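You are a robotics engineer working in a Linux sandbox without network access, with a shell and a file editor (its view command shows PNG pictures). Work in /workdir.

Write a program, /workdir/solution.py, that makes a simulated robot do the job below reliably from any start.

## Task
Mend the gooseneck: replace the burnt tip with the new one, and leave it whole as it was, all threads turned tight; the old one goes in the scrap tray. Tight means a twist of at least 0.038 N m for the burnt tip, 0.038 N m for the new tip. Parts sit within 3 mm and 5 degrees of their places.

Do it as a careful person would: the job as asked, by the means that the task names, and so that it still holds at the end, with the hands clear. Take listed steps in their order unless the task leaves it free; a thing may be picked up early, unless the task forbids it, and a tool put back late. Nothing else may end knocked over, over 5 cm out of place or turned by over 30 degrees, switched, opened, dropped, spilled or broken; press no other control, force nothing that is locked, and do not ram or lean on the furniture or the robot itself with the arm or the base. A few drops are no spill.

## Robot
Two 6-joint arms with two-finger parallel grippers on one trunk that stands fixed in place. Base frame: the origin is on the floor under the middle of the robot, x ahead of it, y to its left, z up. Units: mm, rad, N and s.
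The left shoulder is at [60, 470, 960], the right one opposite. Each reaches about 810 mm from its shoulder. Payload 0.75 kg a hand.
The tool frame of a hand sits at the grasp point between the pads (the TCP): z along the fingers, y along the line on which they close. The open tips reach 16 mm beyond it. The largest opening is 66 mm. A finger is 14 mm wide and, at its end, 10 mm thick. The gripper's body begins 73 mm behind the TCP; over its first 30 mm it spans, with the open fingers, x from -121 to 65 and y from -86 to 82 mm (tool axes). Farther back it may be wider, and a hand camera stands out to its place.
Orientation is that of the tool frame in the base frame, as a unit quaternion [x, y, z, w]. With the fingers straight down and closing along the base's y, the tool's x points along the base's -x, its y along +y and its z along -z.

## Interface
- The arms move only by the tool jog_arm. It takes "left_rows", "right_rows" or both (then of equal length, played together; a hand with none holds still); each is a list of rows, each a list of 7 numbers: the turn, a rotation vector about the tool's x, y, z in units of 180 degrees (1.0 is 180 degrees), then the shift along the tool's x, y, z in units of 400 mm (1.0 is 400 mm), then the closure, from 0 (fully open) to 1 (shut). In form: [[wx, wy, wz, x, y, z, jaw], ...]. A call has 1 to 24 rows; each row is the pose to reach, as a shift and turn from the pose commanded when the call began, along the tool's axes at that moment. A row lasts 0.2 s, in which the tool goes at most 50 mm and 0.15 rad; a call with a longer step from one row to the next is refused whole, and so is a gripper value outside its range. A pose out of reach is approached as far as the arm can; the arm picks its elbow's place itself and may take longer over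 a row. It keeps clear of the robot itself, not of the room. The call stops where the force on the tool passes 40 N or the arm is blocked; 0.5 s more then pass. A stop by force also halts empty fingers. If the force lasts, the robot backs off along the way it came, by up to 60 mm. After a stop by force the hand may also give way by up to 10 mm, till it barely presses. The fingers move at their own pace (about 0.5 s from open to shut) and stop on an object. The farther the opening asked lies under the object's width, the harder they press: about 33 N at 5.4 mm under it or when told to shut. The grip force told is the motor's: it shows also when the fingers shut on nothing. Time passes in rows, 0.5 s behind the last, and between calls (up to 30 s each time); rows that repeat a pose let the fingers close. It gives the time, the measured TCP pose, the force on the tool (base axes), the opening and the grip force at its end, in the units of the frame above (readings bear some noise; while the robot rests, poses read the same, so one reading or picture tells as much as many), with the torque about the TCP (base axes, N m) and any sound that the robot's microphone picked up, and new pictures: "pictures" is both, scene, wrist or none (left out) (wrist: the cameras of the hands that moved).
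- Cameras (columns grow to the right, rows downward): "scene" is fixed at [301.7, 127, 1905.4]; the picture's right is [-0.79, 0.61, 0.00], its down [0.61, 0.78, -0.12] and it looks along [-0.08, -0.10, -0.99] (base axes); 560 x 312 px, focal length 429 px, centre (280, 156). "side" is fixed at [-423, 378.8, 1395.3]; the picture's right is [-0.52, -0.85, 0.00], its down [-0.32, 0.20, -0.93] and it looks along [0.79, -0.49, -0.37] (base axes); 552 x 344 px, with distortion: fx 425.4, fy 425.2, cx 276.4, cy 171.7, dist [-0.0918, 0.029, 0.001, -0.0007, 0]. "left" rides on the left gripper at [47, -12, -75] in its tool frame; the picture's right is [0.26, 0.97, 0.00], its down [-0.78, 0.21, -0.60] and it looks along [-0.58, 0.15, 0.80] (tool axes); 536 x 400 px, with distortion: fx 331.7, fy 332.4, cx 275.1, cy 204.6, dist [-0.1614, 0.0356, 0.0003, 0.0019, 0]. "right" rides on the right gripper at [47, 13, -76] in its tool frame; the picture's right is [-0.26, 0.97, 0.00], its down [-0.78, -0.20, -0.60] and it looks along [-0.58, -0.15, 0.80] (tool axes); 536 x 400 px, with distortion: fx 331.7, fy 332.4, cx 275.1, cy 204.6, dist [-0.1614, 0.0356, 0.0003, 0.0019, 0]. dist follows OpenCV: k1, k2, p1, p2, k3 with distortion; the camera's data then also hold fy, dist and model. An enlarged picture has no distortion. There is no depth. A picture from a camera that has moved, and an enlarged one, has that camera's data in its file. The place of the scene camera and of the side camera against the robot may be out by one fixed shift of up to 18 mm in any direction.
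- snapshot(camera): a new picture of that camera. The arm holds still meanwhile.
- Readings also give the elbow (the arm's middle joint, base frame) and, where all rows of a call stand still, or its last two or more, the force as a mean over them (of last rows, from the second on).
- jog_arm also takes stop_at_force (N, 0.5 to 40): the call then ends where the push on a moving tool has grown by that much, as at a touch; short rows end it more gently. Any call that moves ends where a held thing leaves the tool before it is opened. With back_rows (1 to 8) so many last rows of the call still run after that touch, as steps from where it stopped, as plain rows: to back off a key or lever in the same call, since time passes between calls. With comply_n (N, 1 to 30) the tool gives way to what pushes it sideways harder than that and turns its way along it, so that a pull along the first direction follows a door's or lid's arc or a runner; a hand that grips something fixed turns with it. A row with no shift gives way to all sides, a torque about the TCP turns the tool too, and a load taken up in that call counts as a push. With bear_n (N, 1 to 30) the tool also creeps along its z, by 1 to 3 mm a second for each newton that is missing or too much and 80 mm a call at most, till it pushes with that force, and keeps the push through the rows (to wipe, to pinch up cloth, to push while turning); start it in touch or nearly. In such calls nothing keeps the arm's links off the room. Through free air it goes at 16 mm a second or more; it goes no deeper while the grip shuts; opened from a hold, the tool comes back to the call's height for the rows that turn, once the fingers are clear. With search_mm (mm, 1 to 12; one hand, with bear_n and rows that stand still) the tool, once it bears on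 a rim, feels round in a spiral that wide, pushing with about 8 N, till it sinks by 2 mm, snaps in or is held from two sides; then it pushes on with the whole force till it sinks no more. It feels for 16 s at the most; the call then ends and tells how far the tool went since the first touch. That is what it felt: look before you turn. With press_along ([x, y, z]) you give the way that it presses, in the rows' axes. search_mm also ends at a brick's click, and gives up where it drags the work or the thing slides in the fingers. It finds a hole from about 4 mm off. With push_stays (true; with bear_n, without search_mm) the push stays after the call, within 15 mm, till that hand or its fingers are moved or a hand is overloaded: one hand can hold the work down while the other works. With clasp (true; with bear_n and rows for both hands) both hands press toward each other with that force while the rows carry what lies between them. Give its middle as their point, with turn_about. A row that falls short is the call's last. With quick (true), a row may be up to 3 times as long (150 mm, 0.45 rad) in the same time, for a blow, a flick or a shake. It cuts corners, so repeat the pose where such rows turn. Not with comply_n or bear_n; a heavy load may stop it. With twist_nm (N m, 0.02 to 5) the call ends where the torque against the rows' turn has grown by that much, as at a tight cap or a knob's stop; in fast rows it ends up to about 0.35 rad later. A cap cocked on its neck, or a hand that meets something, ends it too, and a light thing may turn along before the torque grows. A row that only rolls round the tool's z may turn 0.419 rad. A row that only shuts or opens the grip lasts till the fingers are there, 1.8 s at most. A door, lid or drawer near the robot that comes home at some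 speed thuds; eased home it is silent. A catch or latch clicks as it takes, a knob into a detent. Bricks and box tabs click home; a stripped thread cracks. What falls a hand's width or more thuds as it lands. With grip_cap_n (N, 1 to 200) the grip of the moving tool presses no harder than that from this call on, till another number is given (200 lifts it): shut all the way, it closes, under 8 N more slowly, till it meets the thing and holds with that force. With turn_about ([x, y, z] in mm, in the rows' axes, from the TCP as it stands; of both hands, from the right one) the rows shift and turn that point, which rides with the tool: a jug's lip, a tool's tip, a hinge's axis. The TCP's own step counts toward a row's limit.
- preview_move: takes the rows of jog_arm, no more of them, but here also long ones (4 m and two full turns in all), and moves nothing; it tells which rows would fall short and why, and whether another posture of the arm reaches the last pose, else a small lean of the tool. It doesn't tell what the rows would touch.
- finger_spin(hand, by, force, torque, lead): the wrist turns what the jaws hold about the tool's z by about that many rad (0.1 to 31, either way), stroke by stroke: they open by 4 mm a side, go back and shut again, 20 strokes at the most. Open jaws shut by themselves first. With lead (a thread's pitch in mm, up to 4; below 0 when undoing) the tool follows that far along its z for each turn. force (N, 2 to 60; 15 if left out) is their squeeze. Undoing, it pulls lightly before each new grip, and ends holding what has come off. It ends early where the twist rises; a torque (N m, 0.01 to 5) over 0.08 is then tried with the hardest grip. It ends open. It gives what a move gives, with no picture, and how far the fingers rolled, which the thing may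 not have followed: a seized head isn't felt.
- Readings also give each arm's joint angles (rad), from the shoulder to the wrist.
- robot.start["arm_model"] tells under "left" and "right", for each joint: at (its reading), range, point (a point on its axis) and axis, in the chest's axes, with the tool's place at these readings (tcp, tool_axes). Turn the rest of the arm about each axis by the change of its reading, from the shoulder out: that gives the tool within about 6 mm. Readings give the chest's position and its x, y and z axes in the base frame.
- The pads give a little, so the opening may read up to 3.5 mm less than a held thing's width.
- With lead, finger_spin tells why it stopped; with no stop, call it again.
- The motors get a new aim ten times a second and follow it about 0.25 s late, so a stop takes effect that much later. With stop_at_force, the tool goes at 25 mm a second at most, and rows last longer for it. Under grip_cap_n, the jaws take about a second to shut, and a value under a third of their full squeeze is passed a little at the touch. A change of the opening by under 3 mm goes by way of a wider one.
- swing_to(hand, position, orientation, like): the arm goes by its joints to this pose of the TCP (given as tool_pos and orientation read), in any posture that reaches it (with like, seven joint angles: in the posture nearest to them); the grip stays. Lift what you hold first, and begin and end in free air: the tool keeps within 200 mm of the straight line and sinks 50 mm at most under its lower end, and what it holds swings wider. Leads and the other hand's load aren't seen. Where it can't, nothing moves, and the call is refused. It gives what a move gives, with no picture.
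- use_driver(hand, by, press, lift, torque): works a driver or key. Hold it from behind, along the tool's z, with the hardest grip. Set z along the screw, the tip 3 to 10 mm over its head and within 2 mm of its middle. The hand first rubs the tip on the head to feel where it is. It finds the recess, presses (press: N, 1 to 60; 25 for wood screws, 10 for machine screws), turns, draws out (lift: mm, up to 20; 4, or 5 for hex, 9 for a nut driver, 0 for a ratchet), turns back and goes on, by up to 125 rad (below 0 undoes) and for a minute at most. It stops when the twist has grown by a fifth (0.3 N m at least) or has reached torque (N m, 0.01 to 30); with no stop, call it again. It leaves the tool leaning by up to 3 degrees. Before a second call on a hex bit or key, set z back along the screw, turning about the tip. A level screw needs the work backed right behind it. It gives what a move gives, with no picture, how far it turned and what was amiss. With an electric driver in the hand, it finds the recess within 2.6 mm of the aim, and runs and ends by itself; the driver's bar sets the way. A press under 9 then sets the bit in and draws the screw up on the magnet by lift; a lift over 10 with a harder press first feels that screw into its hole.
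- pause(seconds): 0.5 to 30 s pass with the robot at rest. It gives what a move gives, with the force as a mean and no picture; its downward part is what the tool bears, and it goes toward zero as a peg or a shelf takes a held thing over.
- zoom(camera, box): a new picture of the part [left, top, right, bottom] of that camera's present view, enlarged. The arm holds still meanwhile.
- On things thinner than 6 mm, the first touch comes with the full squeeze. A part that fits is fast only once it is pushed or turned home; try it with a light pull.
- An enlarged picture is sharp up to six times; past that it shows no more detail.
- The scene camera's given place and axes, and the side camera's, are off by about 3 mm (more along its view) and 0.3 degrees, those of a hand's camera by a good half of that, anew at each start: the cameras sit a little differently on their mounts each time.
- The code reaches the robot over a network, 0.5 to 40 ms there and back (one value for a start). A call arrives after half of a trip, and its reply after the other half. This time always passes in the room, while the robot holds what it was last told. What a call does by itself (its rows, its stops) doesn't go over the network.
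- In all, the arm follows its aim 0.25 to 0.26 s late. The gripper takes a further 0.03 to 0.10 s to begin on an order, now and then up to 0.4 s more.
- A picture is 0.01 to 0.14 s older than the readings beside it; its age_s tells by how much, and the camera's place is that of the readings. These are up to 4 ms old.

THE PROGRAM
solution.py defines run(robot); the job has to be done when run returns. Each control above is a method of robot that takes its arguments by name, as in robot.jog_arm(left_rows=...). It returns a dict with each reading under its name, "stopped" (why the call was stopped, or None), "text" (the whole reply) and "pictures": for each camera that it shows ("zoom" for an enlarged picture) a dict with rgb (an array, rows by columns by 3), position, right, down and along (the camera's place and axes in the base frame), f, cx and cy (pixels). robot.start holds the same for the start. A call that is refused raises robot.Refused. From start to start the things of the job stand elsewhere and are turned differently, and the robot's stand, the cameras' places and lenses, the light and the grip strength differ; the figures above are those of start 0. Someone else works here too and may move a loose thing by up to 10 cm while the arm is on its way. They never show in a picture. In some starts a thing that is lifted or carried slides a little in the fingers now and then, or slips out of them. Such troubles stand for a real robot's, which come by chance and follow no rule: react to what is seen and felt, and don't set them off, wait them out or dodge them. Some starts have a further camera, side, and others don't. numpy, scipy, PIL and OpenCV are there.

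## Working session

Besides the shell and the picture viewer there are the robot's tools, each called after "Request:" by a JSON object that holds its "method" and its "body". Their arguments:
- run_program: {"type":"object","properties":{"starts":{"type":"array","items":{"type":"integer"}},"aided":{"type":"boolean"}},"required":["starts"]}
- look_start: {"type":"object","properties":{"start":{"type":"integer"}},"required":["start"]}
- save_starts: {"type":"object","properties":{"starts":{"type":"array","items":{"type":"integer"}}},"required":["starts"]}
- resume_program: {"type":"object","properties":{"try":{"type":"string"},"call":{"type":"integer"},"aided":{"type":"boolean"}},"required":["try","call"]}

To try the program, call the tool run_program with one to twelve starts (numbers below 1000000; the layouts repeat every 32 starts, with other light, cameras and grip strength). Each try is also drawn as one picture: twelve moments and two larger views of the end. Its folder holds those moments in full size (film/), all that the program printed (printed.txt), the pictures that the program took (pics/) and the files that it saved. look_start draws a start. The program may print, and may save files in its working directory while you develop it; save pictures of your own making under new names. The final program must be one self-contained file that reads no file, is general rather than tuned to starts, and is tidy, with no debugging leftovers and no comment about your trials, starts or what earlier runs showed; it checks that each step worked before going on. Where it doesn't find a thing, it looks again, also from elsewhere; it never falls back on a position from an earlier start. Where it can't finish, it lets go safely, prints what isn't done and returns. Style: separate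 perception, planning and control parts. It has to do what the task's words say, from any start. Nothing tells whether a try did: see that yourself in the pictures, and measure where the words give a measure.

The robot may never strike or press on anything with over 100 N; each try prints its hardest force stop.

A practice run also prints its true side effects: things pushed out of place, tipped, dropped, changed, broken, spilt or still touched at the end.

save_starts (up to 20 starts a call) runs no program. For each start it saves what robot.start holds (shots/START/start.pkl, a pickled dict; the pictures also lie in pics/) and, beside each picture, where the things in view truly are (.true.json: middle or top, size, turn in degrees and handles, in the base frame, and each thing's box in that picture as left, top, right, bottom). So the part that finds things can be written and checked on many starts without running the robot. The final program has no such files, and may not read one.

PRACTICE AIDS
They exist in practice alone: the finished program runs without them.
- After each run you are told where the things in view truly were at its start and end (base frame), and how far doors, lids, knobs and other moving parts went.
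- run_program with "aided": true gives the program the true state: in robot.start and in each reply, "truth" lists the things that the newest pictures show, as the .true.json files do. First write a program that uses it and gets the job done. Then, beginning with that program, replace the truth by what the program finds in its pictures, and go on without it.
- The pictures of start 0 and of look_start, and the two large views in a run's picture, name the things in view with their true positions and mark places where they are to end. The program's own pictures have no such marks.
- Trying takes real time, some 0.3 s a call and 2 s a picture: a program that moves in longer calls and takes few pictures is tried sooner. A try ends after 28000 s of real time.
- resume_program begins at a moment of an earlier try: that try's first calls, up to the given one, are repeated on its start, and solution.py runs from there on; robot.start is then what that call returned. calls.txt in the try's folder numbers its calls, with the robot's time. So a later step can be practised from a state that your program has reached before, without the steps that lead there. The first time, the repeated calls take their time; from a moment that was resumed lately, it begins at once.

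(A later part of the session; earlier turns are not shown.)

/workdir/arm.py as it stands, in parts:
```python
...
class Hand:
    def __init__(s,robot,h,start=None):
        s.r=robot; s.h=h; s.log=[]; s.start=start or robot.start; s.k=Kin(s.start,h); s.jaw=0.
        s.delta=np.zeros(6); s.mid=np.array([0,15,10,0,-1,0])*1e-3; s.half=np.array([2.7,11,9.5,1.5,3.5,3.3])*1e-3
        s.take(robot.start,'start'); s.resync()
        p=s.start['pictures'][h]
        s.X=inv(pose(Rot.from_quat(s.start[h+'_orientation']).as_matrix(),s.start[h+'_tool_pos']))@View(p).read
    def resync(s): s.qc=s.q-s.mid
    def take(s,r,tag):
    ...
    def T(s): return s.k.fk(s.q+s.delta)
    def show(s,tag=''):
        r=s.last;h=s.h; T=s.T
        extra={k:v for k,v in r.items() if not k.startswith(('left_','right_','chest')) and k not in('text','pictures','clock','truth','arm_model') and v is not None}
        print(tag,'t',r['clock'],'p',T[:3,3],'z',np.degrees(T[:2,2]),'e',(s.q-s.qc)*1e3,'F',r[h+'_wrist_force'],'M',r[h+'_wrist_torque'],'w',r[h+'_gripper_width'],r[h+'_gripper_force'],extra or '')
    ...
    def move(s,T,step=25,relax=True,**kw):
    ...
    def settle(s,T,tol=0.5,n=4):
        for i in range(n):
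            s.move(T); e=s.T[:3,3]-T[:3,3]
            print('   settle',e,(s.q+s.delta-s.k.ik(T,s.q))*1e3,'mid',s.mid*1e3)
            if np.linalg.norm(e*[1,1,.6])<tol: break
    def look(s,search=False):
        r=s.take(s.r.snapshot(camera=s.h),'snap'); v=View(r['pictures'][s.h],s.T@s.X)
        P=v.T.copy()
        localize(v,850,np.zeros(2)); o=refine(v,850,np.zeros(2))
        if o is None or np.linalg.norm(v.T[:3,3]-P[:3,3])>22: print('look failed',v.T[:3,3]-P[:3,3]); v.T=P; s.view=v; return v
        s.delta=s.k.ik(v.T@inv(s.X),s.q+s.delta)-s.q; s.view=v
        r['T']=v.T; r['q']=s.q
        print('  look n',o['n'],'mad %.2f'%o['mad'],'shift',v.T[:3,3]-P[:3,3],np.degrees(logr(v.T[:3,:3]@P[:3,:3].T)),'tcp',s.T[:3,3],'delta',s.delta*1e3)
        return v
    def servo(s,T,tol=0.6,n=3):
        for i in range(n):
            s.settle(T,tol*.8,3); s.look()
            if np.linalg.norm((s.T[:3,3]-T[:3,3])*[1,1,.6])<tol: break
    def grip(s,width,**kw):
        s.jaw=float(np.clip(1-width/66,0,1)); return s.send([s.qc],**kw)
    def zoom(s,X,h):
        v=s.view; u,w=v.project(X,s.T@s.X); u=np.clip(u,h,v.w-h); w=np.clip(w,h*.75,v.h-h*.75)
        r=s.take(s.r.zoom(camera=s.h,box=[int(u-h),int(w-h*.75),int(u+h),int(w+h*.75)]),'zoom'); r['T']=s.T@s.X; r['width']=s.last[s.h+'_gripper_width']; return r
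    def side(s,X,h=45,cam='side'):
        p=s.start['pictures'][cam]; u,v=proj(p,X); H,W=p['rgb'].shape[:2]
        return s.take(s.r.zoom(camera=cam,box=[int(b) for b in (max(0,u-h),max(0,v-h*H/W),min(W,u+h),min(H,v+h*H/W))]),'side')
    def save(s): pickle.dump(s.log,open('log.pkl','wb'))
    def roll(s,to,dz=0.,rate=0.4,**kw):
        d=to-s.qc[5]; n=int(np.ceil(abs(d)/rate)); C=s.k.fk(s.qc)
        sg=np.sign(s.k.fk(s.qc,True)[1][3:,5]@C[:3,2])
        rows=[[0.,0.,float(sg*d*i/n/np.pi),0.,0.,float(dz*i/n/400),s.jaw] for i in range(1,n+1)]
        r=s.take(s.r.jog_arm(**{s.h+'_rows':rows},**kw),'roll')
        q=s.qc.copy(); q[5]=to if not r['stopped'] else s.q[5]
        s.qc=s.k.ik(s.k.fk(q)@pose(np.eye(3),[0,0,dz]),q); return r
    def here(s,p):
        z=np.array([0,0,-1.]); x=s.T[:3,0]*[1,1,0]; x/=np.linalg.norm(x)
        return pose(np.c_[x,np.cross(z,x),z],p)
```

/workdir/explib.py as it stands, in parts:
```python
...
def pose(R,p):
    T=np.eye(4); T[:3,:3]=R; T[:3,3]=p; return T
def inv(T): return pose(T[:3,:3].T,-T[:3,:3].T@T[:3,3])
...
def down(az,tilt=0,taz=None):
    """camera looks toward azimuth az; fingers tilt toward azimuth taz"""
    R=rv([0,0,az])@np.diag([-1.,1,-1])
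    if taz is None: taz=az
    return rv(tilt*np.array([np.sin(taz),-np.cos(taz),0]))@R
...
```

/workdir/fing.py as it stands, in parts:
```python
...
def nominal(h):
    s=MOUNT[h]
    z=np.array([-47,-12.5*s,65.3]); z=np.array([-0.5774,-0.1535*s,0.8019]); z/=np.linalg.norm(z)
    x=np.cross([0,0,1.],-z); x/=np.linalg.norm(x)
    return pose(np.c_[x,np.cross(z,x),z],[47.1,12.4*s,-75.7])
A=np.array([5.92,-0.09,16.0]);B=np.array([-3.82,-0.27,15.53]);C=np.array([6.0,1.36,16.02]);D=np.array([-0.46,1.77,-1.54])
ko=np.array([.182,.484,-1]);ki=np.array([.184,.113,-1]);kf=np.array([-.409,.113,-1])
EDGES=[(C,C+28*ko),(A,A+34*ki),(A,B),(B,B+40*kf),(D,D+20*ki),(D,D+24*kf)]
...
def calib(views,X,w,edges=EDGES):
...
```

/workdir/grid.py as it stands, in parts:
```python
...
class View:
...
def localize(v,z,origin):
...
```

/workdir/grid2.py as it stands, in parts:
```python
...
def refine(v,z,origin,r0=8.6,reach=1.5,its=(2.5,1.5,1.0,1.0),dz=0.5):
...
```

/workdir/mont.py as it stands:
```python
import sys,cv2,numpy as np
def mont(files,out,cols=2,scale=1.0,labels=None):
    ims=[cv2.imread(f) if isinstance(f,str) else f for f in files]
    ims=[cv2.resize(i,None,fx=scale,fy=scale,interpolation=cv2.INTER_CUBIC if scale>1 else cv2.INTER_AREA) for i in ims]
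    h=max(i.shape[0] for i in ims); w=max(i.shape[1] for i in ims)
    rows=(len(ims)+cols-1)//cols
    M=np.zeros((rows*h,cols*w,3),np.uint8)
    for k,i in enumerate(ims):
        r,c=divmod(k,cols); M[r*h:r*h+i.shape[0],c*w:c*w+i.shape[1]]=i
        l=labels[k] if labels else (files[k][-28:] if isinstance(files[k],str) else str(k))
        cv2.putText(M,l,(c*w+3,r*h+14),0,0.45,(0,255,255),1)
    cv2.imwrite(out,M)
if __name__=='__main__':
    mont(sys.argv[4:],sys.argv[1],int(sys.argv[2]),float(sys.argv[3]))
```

View /workdir/v/a.png

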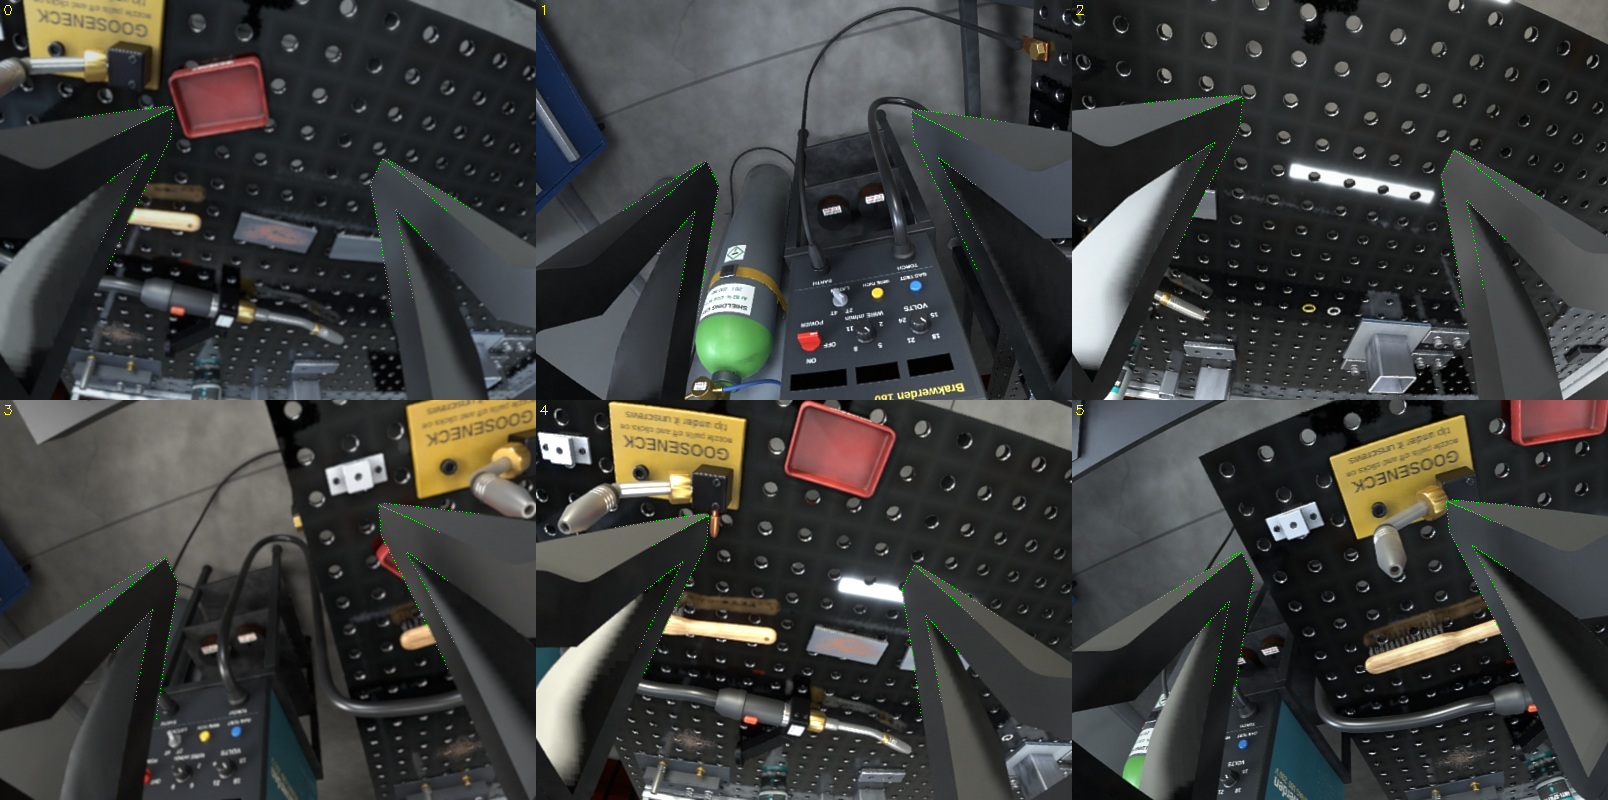

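```bash
cd /workdir; python3 - <<'E'
s=open('fing.py').read()
s=s.replace("ko=np.array([.182","for _p in (A,B,C,D): _p+=[2.55,0,-0.2]\nko=np.array([.182")
open('fing.py','w').write(s)
s=open('arm.py').read()
s=s.replace("""        s.X=inv(pose(Rot.from_quat(s.start[h+'_orientation']).as_matrix(),s.start[h+'_tool_pos']))@View(p).read
""","""        import fing
        s.X=fing.calib([View(p)],fing.nominal(h),66.)[0]; print('X',s.X[:3,3])
""")
s=s.replace("""        localize(v,850,np.zeros(2)); o=refine(v,850,np.zeros(2))
""","""        o=refine(v,850,np.zeros(2),its=(4,2.5,1.5,1,1),reach=2)
        if o is None or o['mad']>0.17 or o['n']<50:
            print('search',o and (o['n'],o['mad'])); v.T=P.copy(); localize(v,850,np.zeros(2)); o=refine(v,850,np.zeros(2))
""")
s=s.replace("and v is not None}","and v is not None and 'allow' not in k}")
s=s.replace("print('   settle'","if 0: print('   settle'")
open('arm.py','w').write(s)
E
cat > solution.py <<'E'
import sys; sys.path.insert(0,'/workdir')
from arm import *
def run(robot):
    st=pickle.load(open('/workdir/shots/5/start.pkl','rb'))
    a=Hand(robot,'right',st); a.delta=np.array([-13.1,5.7,-13.4,4.4,40.4,2.9])*1e-3; a.mid=np.array([0.9,21.5,12.9,-0.4,-3.1,-1.6])*1e-3; a.jaw=1.; a.resync()
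    try: go(a)
    finally: a.save()
def go(a):
    n=np.array([350,-100,0.]); R=down(0.6)
    a.grip(24); a.look()
    for z,x in ((995,0),(995,-3),(995,-6),(995,-9),(995,4),(995,8),(995,12),(1006,0),(1006,-4),(1006,8),(1012,0),(1016,0),(1016,4)):
        a.grip(24); a.settle(pose(R,n+[0,0,z]-R[:,0]*x),n=2); p=a.T; a.grip(0); a.grip(0)
        print(z,x,'tip in tool',(inv(p)@[*n[:2],986,1])[:3],(inv(a.T)@[*n[:2],986,1])[:3],a.last['right_gripper_width'],a.last['right_gripper_force'])
E
```

```text
(no output)
```

Request:
{"method": "resume_program", "body": {"try": "005_start5", "call": 84}}

```text
start 5: the program ran to its end; ended at 157 s after 67 calls; force stops 0; side effects: tn burnt is still touched; picture: runs/009_start5/film.png
truly, at the start (base frame, mm): new tip middle [439.0, -168.0, 868.0], turned -96.0 degrees; push-on nozzle middle [350.0, -100.0, 975.0], turned -90.0 degrees; burnt tip middle [350.0, -100.0, 986.0], turned -90.0 degrees; scrap top [416.0, 105.0, 854.0], turned -99.0 degrees; scrap tray middle [416.0, 105.0, 862.0], turned -99.0 degrees; wire brush middle [560.0, -50.0, 870.0], turned -85.0 degrees; steel test strip middle [575.0, 200.0, 853.0], turned -95.0 degrees
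truly, at the end (base frame, mm): new tip middle [439.0, -168.0, 868.0], turned -96.0 degrees; push-on nozzle middle [476.0, -74.0, 882.0], turned -90.0 degrees; burnt tip middle [350.0, -100.0, 986.0], turned -90.0 degrees; scrap top [416.0, 105.0, 854.0], turned -99.0 degrees; wire brush middle [560.0, -50.0, 870.0], turned -85.0 degrees; scrap tray middle [416.0, 105.0, 862.0], turned -99.0 degrees; steel test strip middle [575.0, 200.0, 853.0], turned -95.0 degrees; torch trigger middle [739.0, 65.0, 903.0], slid to -0.0 (shut 0.0, open 3.0)
truly, parts that move: torch trigger slides from 0 (shut) to 3 (open) mm: -0 at the start, -0 to -0 on the way, -0 at the end
X [ 48.8  13.4 -75.2]
  look n 284 mad 0.10 shift [2.  0.9 0.3] [-0.1  0.1  0.2] tcp [352.  -99.1 994.7] delta [-14.8  14.8 -28.5   4.1  49.2  -2.2]
995 0 tip in tool [ 1.3  0.3 11.4] [ 1.1  0.3 11.1] 8.9 32.9
995 -3 tip in tool [-1.1  0.1 11.9] [-1.8 -0.4 11.3] 8.6 32.5
995 -6 tip in tool [-5.  -0.6 11.3] [-5.3 -0.1 10.7] 8.8 32.8
995 -9 tip in tool [-8.8  0.   8.2] [-8.4 -0.1  8.2] 7.8 32.8
995 4 tip in tool [ 4.3 -0.1 10.1] [ 4.5  0.3 10.1] 9.1 32.7
995 8 tip in tool [ 7.6 -0.2  8.2] [7.6 0.2 8.2] 8.5 32.9
995 12 tip in tool [11.7 -0.9  8.4] [11.7 -0.9  8.4] 0.0 23.8
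1006 0 tip in tool [-0.2 -1.2 21.3] [ 0.1 -0.3 21.3] 9.0 33.4
1006 -4 tip in tool [-3.9  0.5 19. ] [-3.7 -0.1 19. ] 8.8 32.7
1006 8 tip in tool [ 7.7 -1.3 16.6] [ 7.7  0.3 16.6] 8.0 33.3
1012 0 tip in tool [-0.2  0.3 25.4] [-0.2 -0.7 26. ] 8.6 33.4
1016 0 tip in tool [-0.1  0.3 30.2] [ 0.2 -0.3 30.8] 6.2 32.8
1016 4 tip in tool [ 4.4 -1.2 30.5] [ 4.6  0.2 30.5] 6.7 33.6
```

```bash
cd /workdir; tail -3 runs/007_start5/calls.txt; cat > solution.py <<'E'
import sys; sys.path.insert(0,'/workdir')
from arm import *
def run(robot):
    st=pickle.load(open('/workdir/shots/5/start.pkl','rb'))
    a=Hand(robot,'right',st); a.delta=np.array([-14.8,14.8,-28.5,4.1,49.2,-2.2])*1e-3; a.mid=np.array([0.9,21.5,12.9,-0.4,-3.1,-1.6])*1e-3; a.jaw=1.; a.resync()
    try: go(a)
    finally: a.save()
def go(a):
    n=np.array([350,-100,0.]); R=down(0.6)
    a.look()
    a.move(pose(down(1.0,0.6),[410,90,1000])); a.look(); a.move(pose(down(1.0,0.6),[410,90,900])); a.look(); a.grip(30); a.grip(66); a.look()
    a.move(pose(down(1.0,0.6),[410,90,1030]))
    a.move(pose(down(0.),[439,-168,1030])); a.look(); a.zoom([439,-168,868],45)
    a.move(pose(down(-0.2),[439,-168,930])); a.look(); a.zoom([439,-168,868],45)
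    a.grip(30); a.servo(pose(down(-0.2),[439,-168,905]),n=2); a.zoom([439,-168,868],60)
    a.servo(pose(down(-0.2),[439,-168,877]),n=2); a.zoom([439,-168,868],70); a.grip(0); a.grip(0); a.show('grip')
    a.move(pose(down(-0.2),[439,-168,1030])); a.move(pose(R,n+[0,0,1020])); a.look()
    a.servo(pose(R,n+[0,0,1010]),n=2); a.zoom(n+[0,0,990],80); a.side(n+[0,0,985],22)
E
```

```text
131 152.9 s snapshot
132 153.6 s zoom
133 153.6 s zoom
```

Request:
{"method": "resume_program", "body": {"try": "007_start5", "call": 130}}

```text
start 5: the program ran to its end; ended at 194 s after 41 calls; force stops 0; side effects: tn tip is still touched; picture: runs/010_start5/film.png
truly, at the start (base frame, mm): new tip middle [439.0, -168.0, 868.0], turned -96.0 degrees; push-on nozzle middle [350.0, -100.0, 975.0], turned -90.0 degrees; burnt tip middle [350.0, -100.0, 986.0], turned -90.0 degrees; scrap top [416.0, 105.0, 854.0], turned -99.0 degrees; scrap tray middle [416.0, 105.0, 862.0], turned -99.0 degrees; wire brush middle [560.0, -50.0, 870.0], turned -85.0 degrees; steel test strip middle [575.0, 200.0, 853.0], turned -95.0 degrees
truly, at the end (base frame, mm): new tip middle [349.0, -100.0, 999.0], turned -43.0 degrees; push-on nozzle middle [476.0, -74.0, 882.0], turned -90.0 degrees; burnt tip middle [404.0, 86.0, 859.0], turned -36.0 degrees; scrap top [416.0, 105.0, 854.0], turned -99.0 degrees; wire brush middle [560.0, -50.0, 870.0], turned -85.0 degrees; scrap tray middle [416.0, 105.0, 862.0], turned -99.0 degrees; steel test strip middle [575.0, 200.0, 853.0], turned -95.0 degrees; torch trigger middle [739.0, 65.0, 903.0], slid to -0.0 (shut 0.0, open 3.0)
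truly, parts that move: torch trigger slides from 0 (shut) to 3 (open) mm: -0 at the start, -0 to -0 on the way, -0 at the end
X [ 48.8  13.4 -75.2]
  look n 304 mad 0.10 shift [0.1 0.5 0.2] [ 0.1 -0.1 -0.4] tcp [ 351.9  -99.2 1030.4] delta [-14.7  15.2 -30.1   3.6  48.7   4.1]
  look n 287 mad 0.08 shift [-1.1  1.4  0.7] [0.1 0.3 0.4] tcp [ 407.9   90.8 1000.4] delta [-13.1  21.  -43.1  11.5  56.7  -1. ]
search (np.int64(36), np.float64(0.10139205470051871))
look failed [-8.8  3.6 20. ]
search None
look failed [-13.7 -10.2   5. ]
  look n 405 mad 0.10 shift [ 1.   0.1 -1.8] [-0.5 -0.3 -0.2] tcp [ 440.6 -170.6 1025.2] delta [-11.6  24.3 -43.9   0.4  55.6   3.6]
  look n 223 mad 0.09 shift [-1.9 -0.2  0.3] [ 0.  -0.1  0.2] tcp [ 435.9 -168.1  931.3] delta [ -9.4  18.5 -35.4   0.5  51.6   2.1]
  look n 103 mad 0.13 shift [-0.3 -0.2  0.1] [ 0.   0.1 -0. ] tcp [ 438.9 -168.   904.9] delta [ -9.8  17.6 -33.7   2.   51.6   1.5]
  look n 68 mad 0.16 shift [-0.5 -0.   0.2] [ 0.1 -0.   0. ] tcp [ 438.4 -168.5  876.2] delta [ -9.4  16.  -31.3   2.8  50.1   1.6]
search (np.int64(68), np.float64(0.17874685920181443))
look failed [-0.2 49.8  0.5]
grip t 184.4 p [ 440.3 -167.2  878.6] z [0.3 0.2] e [-0.5 21.3 13.  -2.   0.1 11.2] F [2.8, 1.2, 0.1] M [-0.07, 0.12, 0.01] w 8.7 32.6 
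  look n 276 mad 0.09 shift [ 2.1 -1.8  0.5] [ 0.1 -0.1 -0.1] tcp [ 350.1 -101.2 1018. ] delta [-15.3  13.9 -30.2   2.2  48.1  -1.9]
  look n 262 mad 0.10 shift [-0.5 -0.  -0.9] [-0.2  0.2 -0. ] tcp [ 350.2  -99.5 1009.9] delta [-14.7  14.8 -27.8   2.8  49.2  -1.1]
```

```bash
cd /workdir; tail -2 runs/010_start5/calls.txt; python3 mont.py v/a.png 3 1 $(ls runs/010_start5/pics/*zoom.png| tail -6) $(ls runs/010_start5/pics/*right.png | tail -9 | sed -n '1p;6p;9p')
```

```text
170 194.0 s zoom
171 194.0 s zoom
```

View /workdir/v/a.png

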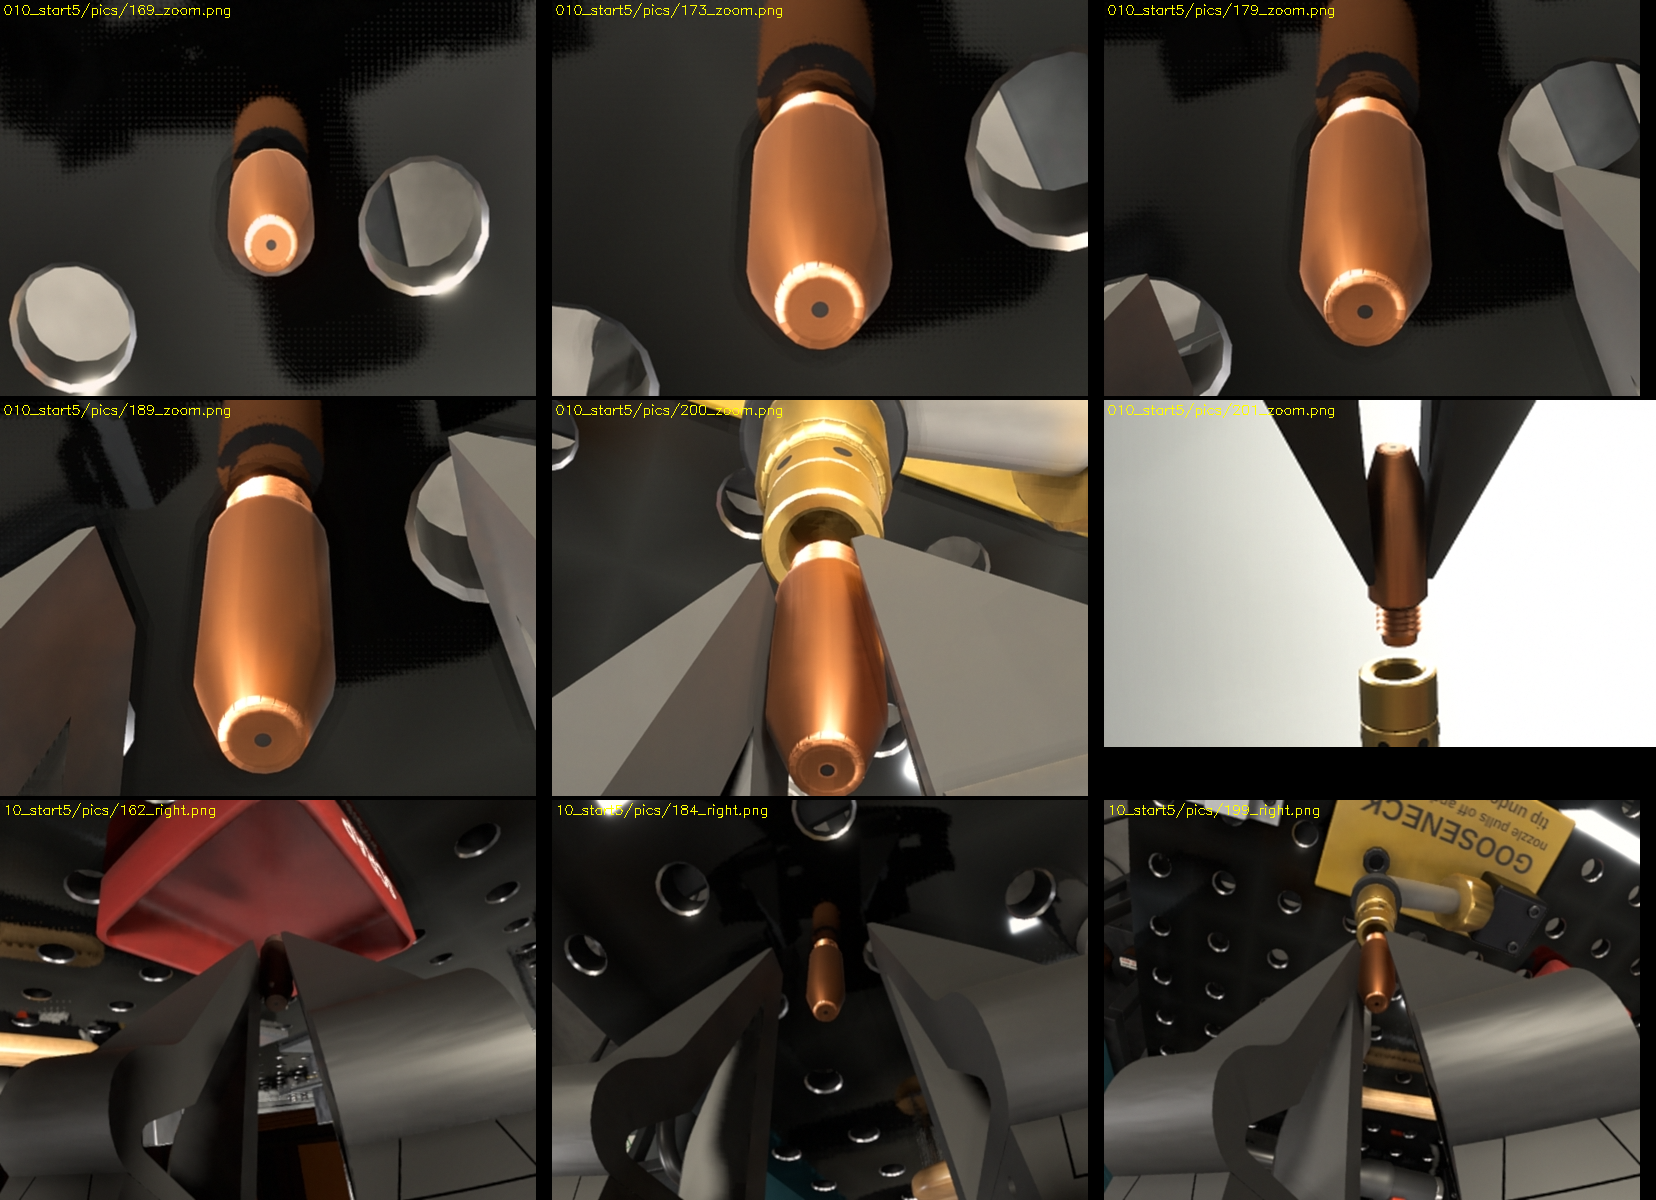

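```bash
cd /workdir; cat > solution.py <<'E'
import sys; sys.path.insert(0,'/workdir')
from arm import *
def run(robot):
    st=pickle.load(open('/workdir/shots/5/start.pkl','rb'))
    a=Hand(robot,'right',st); a.delta=np.array([-14.7,14.8,-27.8,2.8,49.2,-1.1])*1e-3; a.mid=np.array([0.9,21.5,12.9,-0.4,-3.1,-1.6])*1e-3; a.jaw=1.; a.resync()
    try: go(a)
    finally: a.save()
def go(a):
    n=np.array([350,-100,0.]); R=down(0.6)
    a.roll(-2.9); a.settle(a.here(n+[0,0,1008]),n=2); a.show('above'); a.side(n+[0,0,980],18)
    for z in (1005,1003,1001,999):
        a.move(a.here(n+[0,0,z]),relax=False); a.show('down %d'%z)
    a.side(n+[0,0,980],18)
    for k in range(7):
        for to in (-1.45,0,1.45,2.9):
            r=a.roll(to,0.25,rate=.25,twist_nm=0.06); a.show('turn %.2f'%a.q[5])
            if r['stopped']: break
        a.side(n+[0,0,980],18)
        if r['stopped']: print(r['text'].split('chest axes')[-1]); break
        z=a.T[2,3]; a.grip(20); a.roll(-2.9); a.settle(a.here(n+[0,0,z]),n=1); a.grip(0); a.show('regrip')
E
```

```text
(no output)
```

Request:
{"method": "resume_program", "body": {"try": "010_start5", "call": 168}}

```text
start 5: the program ran to its end; ended at 245 s after 38 calls; force stops 0; side effects: none; picture: runs/011_start5/film.png
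truly, at the start (base frame, mm): new tip middle [439.0, -168.0, 868.0], turned -96.0 degrees; push-on nozzle middle [350.0, -100.0, 975.0], turned -90.0 degrees; burnt tip middle [350.0, -100.0, 986.0], turned -90.0 degrees; scrap top [416.0, 105.0, 854.0], turned -99.0 degrees; scrap tray middle [416.0, 105.0, 862.0], turned -99.0 degrees; wire brush middle [560.0, -50.0, 870.0], turned -85.0 degrees; steel test strip middle [575.0, 200.0, 853.0], turned -95.0 degrees
truly, at the end (base frame, mm): new tip middle [350.0, -100.0, 988.0], turned -118.0 degrees; push-on nozzle middle [476.0, -74.0, 882.0], turned -90.0 degrees; burnt tip middle [394.0, 93.0, 859.0], turned 143.0 degrees; scrap top [416.0, 105.0, 854.0], turned -99.0 degrees; wire brush middle [560.0, -50.0, 870.0], turned -85.0 degrees; scrap tray middle [416.0, 105.0, 862.0], turned -99.0 degrees; steel test strip middle [575.0, 200.0, 853.0], turned -95.0 degrees; torch trigger middle [739.0, 65.0, 903.0], slid to -0.0 (shut 0.0, open 3.0)
truly, parts that move: torch trigger slides from 0 (shut) to 3 (open) mm: -0 at the start, -0 to -0 on the way, -0 at the end
6 -2.9  6.5 -0.8  3.6 -2. ] F [-1.4, -1.0, 8.4] M [-0.17, 0.18, 0.02] w 8.7 32.6 
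turn 1.45 t 207.3 p [ 351.1 -100.7  999.8] z [0.1 0.1] e [-1.4 -0.9  5.9 -0.8  5.3 -5. ] F [-2.4, -4.8, 9.0] M [-0.01, -0.09, 0.01] w 8.7 32.8 
turn 2.90 t 209.2 p [ 349.8 -100.8  999.5] z [ 0. -0.] e [ 0.6 -3.   9.2 -0.8  6.1 -3. ] F [-2.2, -2.0, 13.8] M [-0.15, 0.21, 0.02] w 8.7 33.2 
regrip t 216.7 p [352.7 -98.6 996.2] z [-0. -0.] e [-1.4 20.8 10.  -1.8 -1.3 -2.7] F [4.9, 4.5, 2.6] M [0.06, 0.27, -0.02] w 8.7 33.0 
turn -1.46 t 218.4 p [ 352.3 -102.   995.7] z [-0.3 -0.6] e [-3.4 18.7 14.3 -5.8  8.5 -6. ] F [-1.5, -3.4, 4.9] M [0.2, -0.07, 0.02] w 8.8 32.7 
turn -0.01 t 220.2 p [ 348.6 -101.7  995.9] z [-0.5 -0.8] e [ 2.6 15.6 17.6 -3.8 14.2 -9. ] F [-1.6, -2.5, 7.3] M [-0.21, 0.2, 0.06] w 8.8 32.7 
turn 1.45 t 221.9 p [348.  -99.  995.3] z [-0.5 -0.2] e [ 3.6 15.5 18.9  4.2  4.  -5. ] F [-0.3, 0.8, 1.1] M [0.11, 0.26, 0.0] w 8.8 32.7 
turn 2.90 t 223.6 p [351.  -98.3 995.3] z [-0.   0.2] e [ 0.6 15.4 18.2  1.2 -7.2 -4. ] F [0.9, 0.6, 0.2] M [0.03, 0.05, 0.0] w 8.8 33.0 
regrip t 230.4 p [350.5 -99.6 992.9] z [-0.2 -0.1] e [ 0.6 20.9 12.1 -2.  -0.  -0.8] F [1.8, 2.0, 0.0] M [-0.04, 0.08, -0.01] w 8.7 32.5 
turn -1.46 t 232.1 p [ 350.9 -101.   992.3] z [-0.3 -0.3] e [ -1.4  20.8  13.5  -3.    2.8 -11. ] F [-1.8, -2.9, -0.4] M [0.19, -0.31, 0.02] w 8.7 33.0 
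turn -0.01 t 233.9 p [ 349.5 -101.1  992.1] z [-0.3 -0.3] e [  0.6  18.7  16.8  -2.    3.5 -10. ] F [3.0, 2.7, 6.0] M [-0.25, 0.19, 0.01] w 8.8 33.0 
turn 1.44 t 235.6 p [ 349.1 -100.1  992.1] z [-0.4 -0.1] e [ 0.6 18.6 16.1  2.   1.3 -7. ] F [0.0, 1.1, -0.3] M [-0.03, 0.12, 0.02] w 8.8 33.6 
turn 2.89 t 237.3 p [350.5 -99.6 992.1] z [-0.  0.] e [  0.6  18.5  15.5  -2.   -3.9 -10. ] F [3.3, 4.5, 1.4] M [-0.11, 0.08, -0.01] w 8.6 32.8 
regrip t 244.1 p [ 349.4 -101.   990.4] z [-0.2 -0.1] e [ 0.6 17.3 20.2 -2.  -2.6  2.1] F [-2.0, -2.0, -0.8] M [0.3, -0.11, -0.03] w 13.3 33.3 
turn -2.83 t 244.9 p [ 349.1 -101.3  990.4] z [-0.2 -0.2] e [ 0.6 17.2 19.6 -2.   0.2 -0. ] F [-2.0, -0.6, -0.4] M [0.16, -0.1, -0.48] w 13.4 32.9 {'stopped': 'stopped in row 2 (right hand): the torque grew by the amount asked; the commanded pose is now the measured one', 'stopped in row 2 (right hand)': 'the torque grew by the amount asked; the commanded pose is now the measured one'}
: [[1.0, 0.0, 0.0], [0.0, 1.0, 0.0], [0.0, 0.0, 1.0]]
stopped in row 2 (right hand): the torque grew by the amount asked; the commanded pose is now the measured one
```

```bash
cd /workdir; head -9 runs/011_start5/printed.txt | cut -c1-170; grep -n . runs/011_start5/calls.txt | tail -40 | awk '{printf "%s %s %s; ",$1,$2,$4}'; python3 mont.py v/a.png 3 0.8 $(ls runs/011_start5/pics/*zoom.png| tail -6)
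```

```text
X [ 48.8  13.4 -75.2]
above t 199.2 p [ 350.  -101.2 1009.9] z [ 0.1 -0. ] e [ 0.2 14.3 19.5 -2.5 -1.5 -0.3] F [-2.9, -3.6, -2.1] M [0.2, -0.1, 0.01] w 8.6 33.5 
down 1005 t 200.0 p [ 349.8 -100.  1005.5] z [0.2 0. ] e [ 2.2  3.3 10.8 -4.  -0.2  1.5] F [0.8, 0.8, 2.5] M [-0.14, 0.16, 0.01] w 8.6 33.0 
down 1003 t 200.7 p [ 349.6 -100.2 1003.7] z [ 0.1 -0. ] e [ 4.9  1.9 11.2 -5.2  0.8  3.9] F [1.3, 1.7, 10.1] M [-0.2, 0.21, 0.04] w 8.6 32.4 
down 1001 t 201.4 p [ 349.9 -100.3 1003.8] z [0.1 0.2] e [ 3.7 -1.7  8.4 -3.4  3.7  4.7] F [0.0, -0.4, 12.9] M [-0.27, 0.15, -0.02] w 8.6 33.7 
down 999 t 202.2 p [ 349.7 -100.6 1001.3] z [-0.1  0. ] e [ 0.6 -2.7  5.9  0.2  9.  -0.9] F [-1.2, -1.1, 13.1] M [-0.22, 0.21, 0.0] w 8.7 33.0 
turn -1.45 t 203.9 p [ 349.4  -99.9 1000.7] z [0.1 0.1] e [ 2.6 -2.8  7.2 -0.8  5.8 -4. ] F [-4.0, -5.0, 9.4] M [-0.2, 0.0, 0.02] w 8.7 33.1 
turn -0.00 t 205.6 p [ 350.5 -100.  1000.7] z [0.2 0.3] e [ 0.6 -2.9  6.5 -0.8  3.6 -2. ] F [-1.4, -1.0, 8.4] M [-0.17, 0.18, 0.02] w 8.7 32.6 
turn 1.45 t 207.3 p [ 351.1 -100.7  999.8] z [0.1 0.1] e [-1.4 -0.9  5.9 -0.8  5.3 -5. ] F [-2.4, -4.8, 9.0] M [-0.01, -0.09, 0.01] w 8.7 32.8 
167:167 192.4 jog_arm; 168:168 193.7 jog_arm; 169:169 196.6 jog_arm; 170:170 197.9 jog_arm; 171:171 199.2 jog_arm; 172:172 199.2 zoom; 173:173 200.0 jog_arm; 174:174 200.7 jog_arm; 175:175 201.4 jog_arm; 176:176 202.2 jog_arm; 177:177 202.2 zoom; 178:178 203.9 jog_arm; 179:179 205.6 jog_arm; 180:180 207.3 jog_arm; 181:181 209.2 jog_arm; 182:182 209.2 zoom; 183:183 210.9 jog_arm; 184:184 214.5 jog_arm; 185:185 215.8 jog_arm; 186:186 216.7 jog_arm; 187:187 218.4 jog_arm; 188:188 220.2 jog_arm; 189:189 221.9 jog_arm; 190:190 223.6 jog_arm; 191:191 223.6 zoom; 192:192 224.6 jog_arm; 193:193 228.2 jog_arm; 194:194 229.5 jog_arm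; 195:195 230.4 jog_arm; 196:196 232.1 jog_arm; 197:197 233.9 jog_arm; 198:198 235.6 jog_arm; 199:199 237.3 jog_arm; 200:200 237.3 zoom; 201:201 238.2 jog_arm; 202:202 241.9 jog_arm; 203:203 243.2 jog_arm; 204:204 244.1 jog_arm; 205:205 244.9 jog_arm; 206:206 245.0 zoom; 
```

View /workdir/v/a.png

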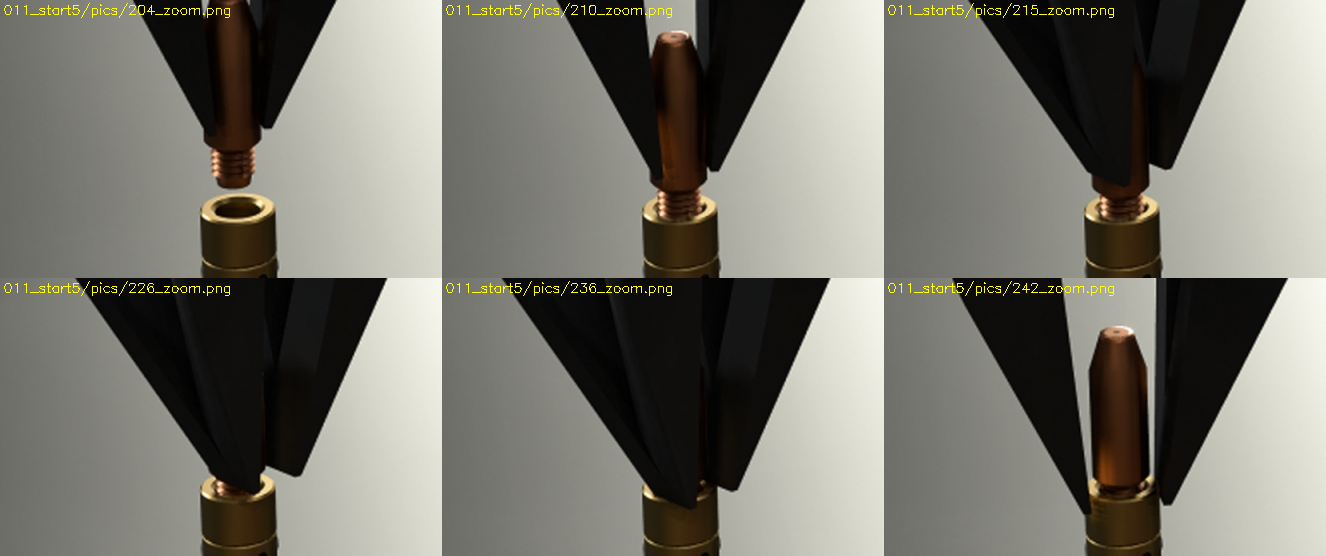

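```bash
cd /workdir; ls -la; ls runs; wc -l *.py
```

```text
total 88
drwxr-xr-x  8 agent agent 4096 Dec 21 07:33 .
drwxr-xr-x 22 root  root  4096 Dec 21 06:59 ..
drwxr-xr-x  2 agent agent 4096 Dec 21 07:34 __pycache__
-rw-r--r--  1 agent agent 4891 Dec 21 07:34 arm.py
-rw-r--r--  1 agent agent 2627 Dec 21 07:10 explib.py
-rw-r--r--  1 agent agent 4550 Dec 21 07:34 fing.py
-rw-r--r--  1 agent agent 5702 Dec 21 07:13 grid.py
-rw-r--r--  1 agent agent 2814 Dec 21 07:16 grid2.py
-rw-r--r--  1 agent agent 1892 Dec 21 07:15 kin.py
-rw-r--r--  1 agent agent  782 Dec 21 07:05 mont.py
drwxr-xr-x  2 agent agent 4096 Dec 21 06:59 pics
drwxr-xr-x 11 agent agent 4096 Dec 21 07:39 runs
drwxr-xr-x 34 agent agent 4096 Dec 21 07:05 shots
-rw-r--r--  1 agent agent  999 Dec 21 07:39 solution.py
drwxr-xr-x  3 agent agent 4096 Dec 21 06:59 start0
-rw-r--r--  1 agent agent  568 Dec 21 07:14 t1.py
-rw-r--r--  1 agent agent 1843 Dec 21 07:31 t2.py
-rw-r--r--  1 agent agent 1803 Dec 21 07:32 t3.py
drwxr-xr-x  2 agent agent 4096 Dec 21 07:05 v
003_start17
004_start5
005_start5
006_start5
007_start5
008_start5
009_start5
010_start5
011_start5
   86 arm.py
   53 explib.py
   70 fing.py
  112 grid.py
   46 grid2.py
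   41 kin.py
   14 mont.py
   20 solution.py
   14 t1.py
   27 t2.py
   28 t3.py
  511 total
```

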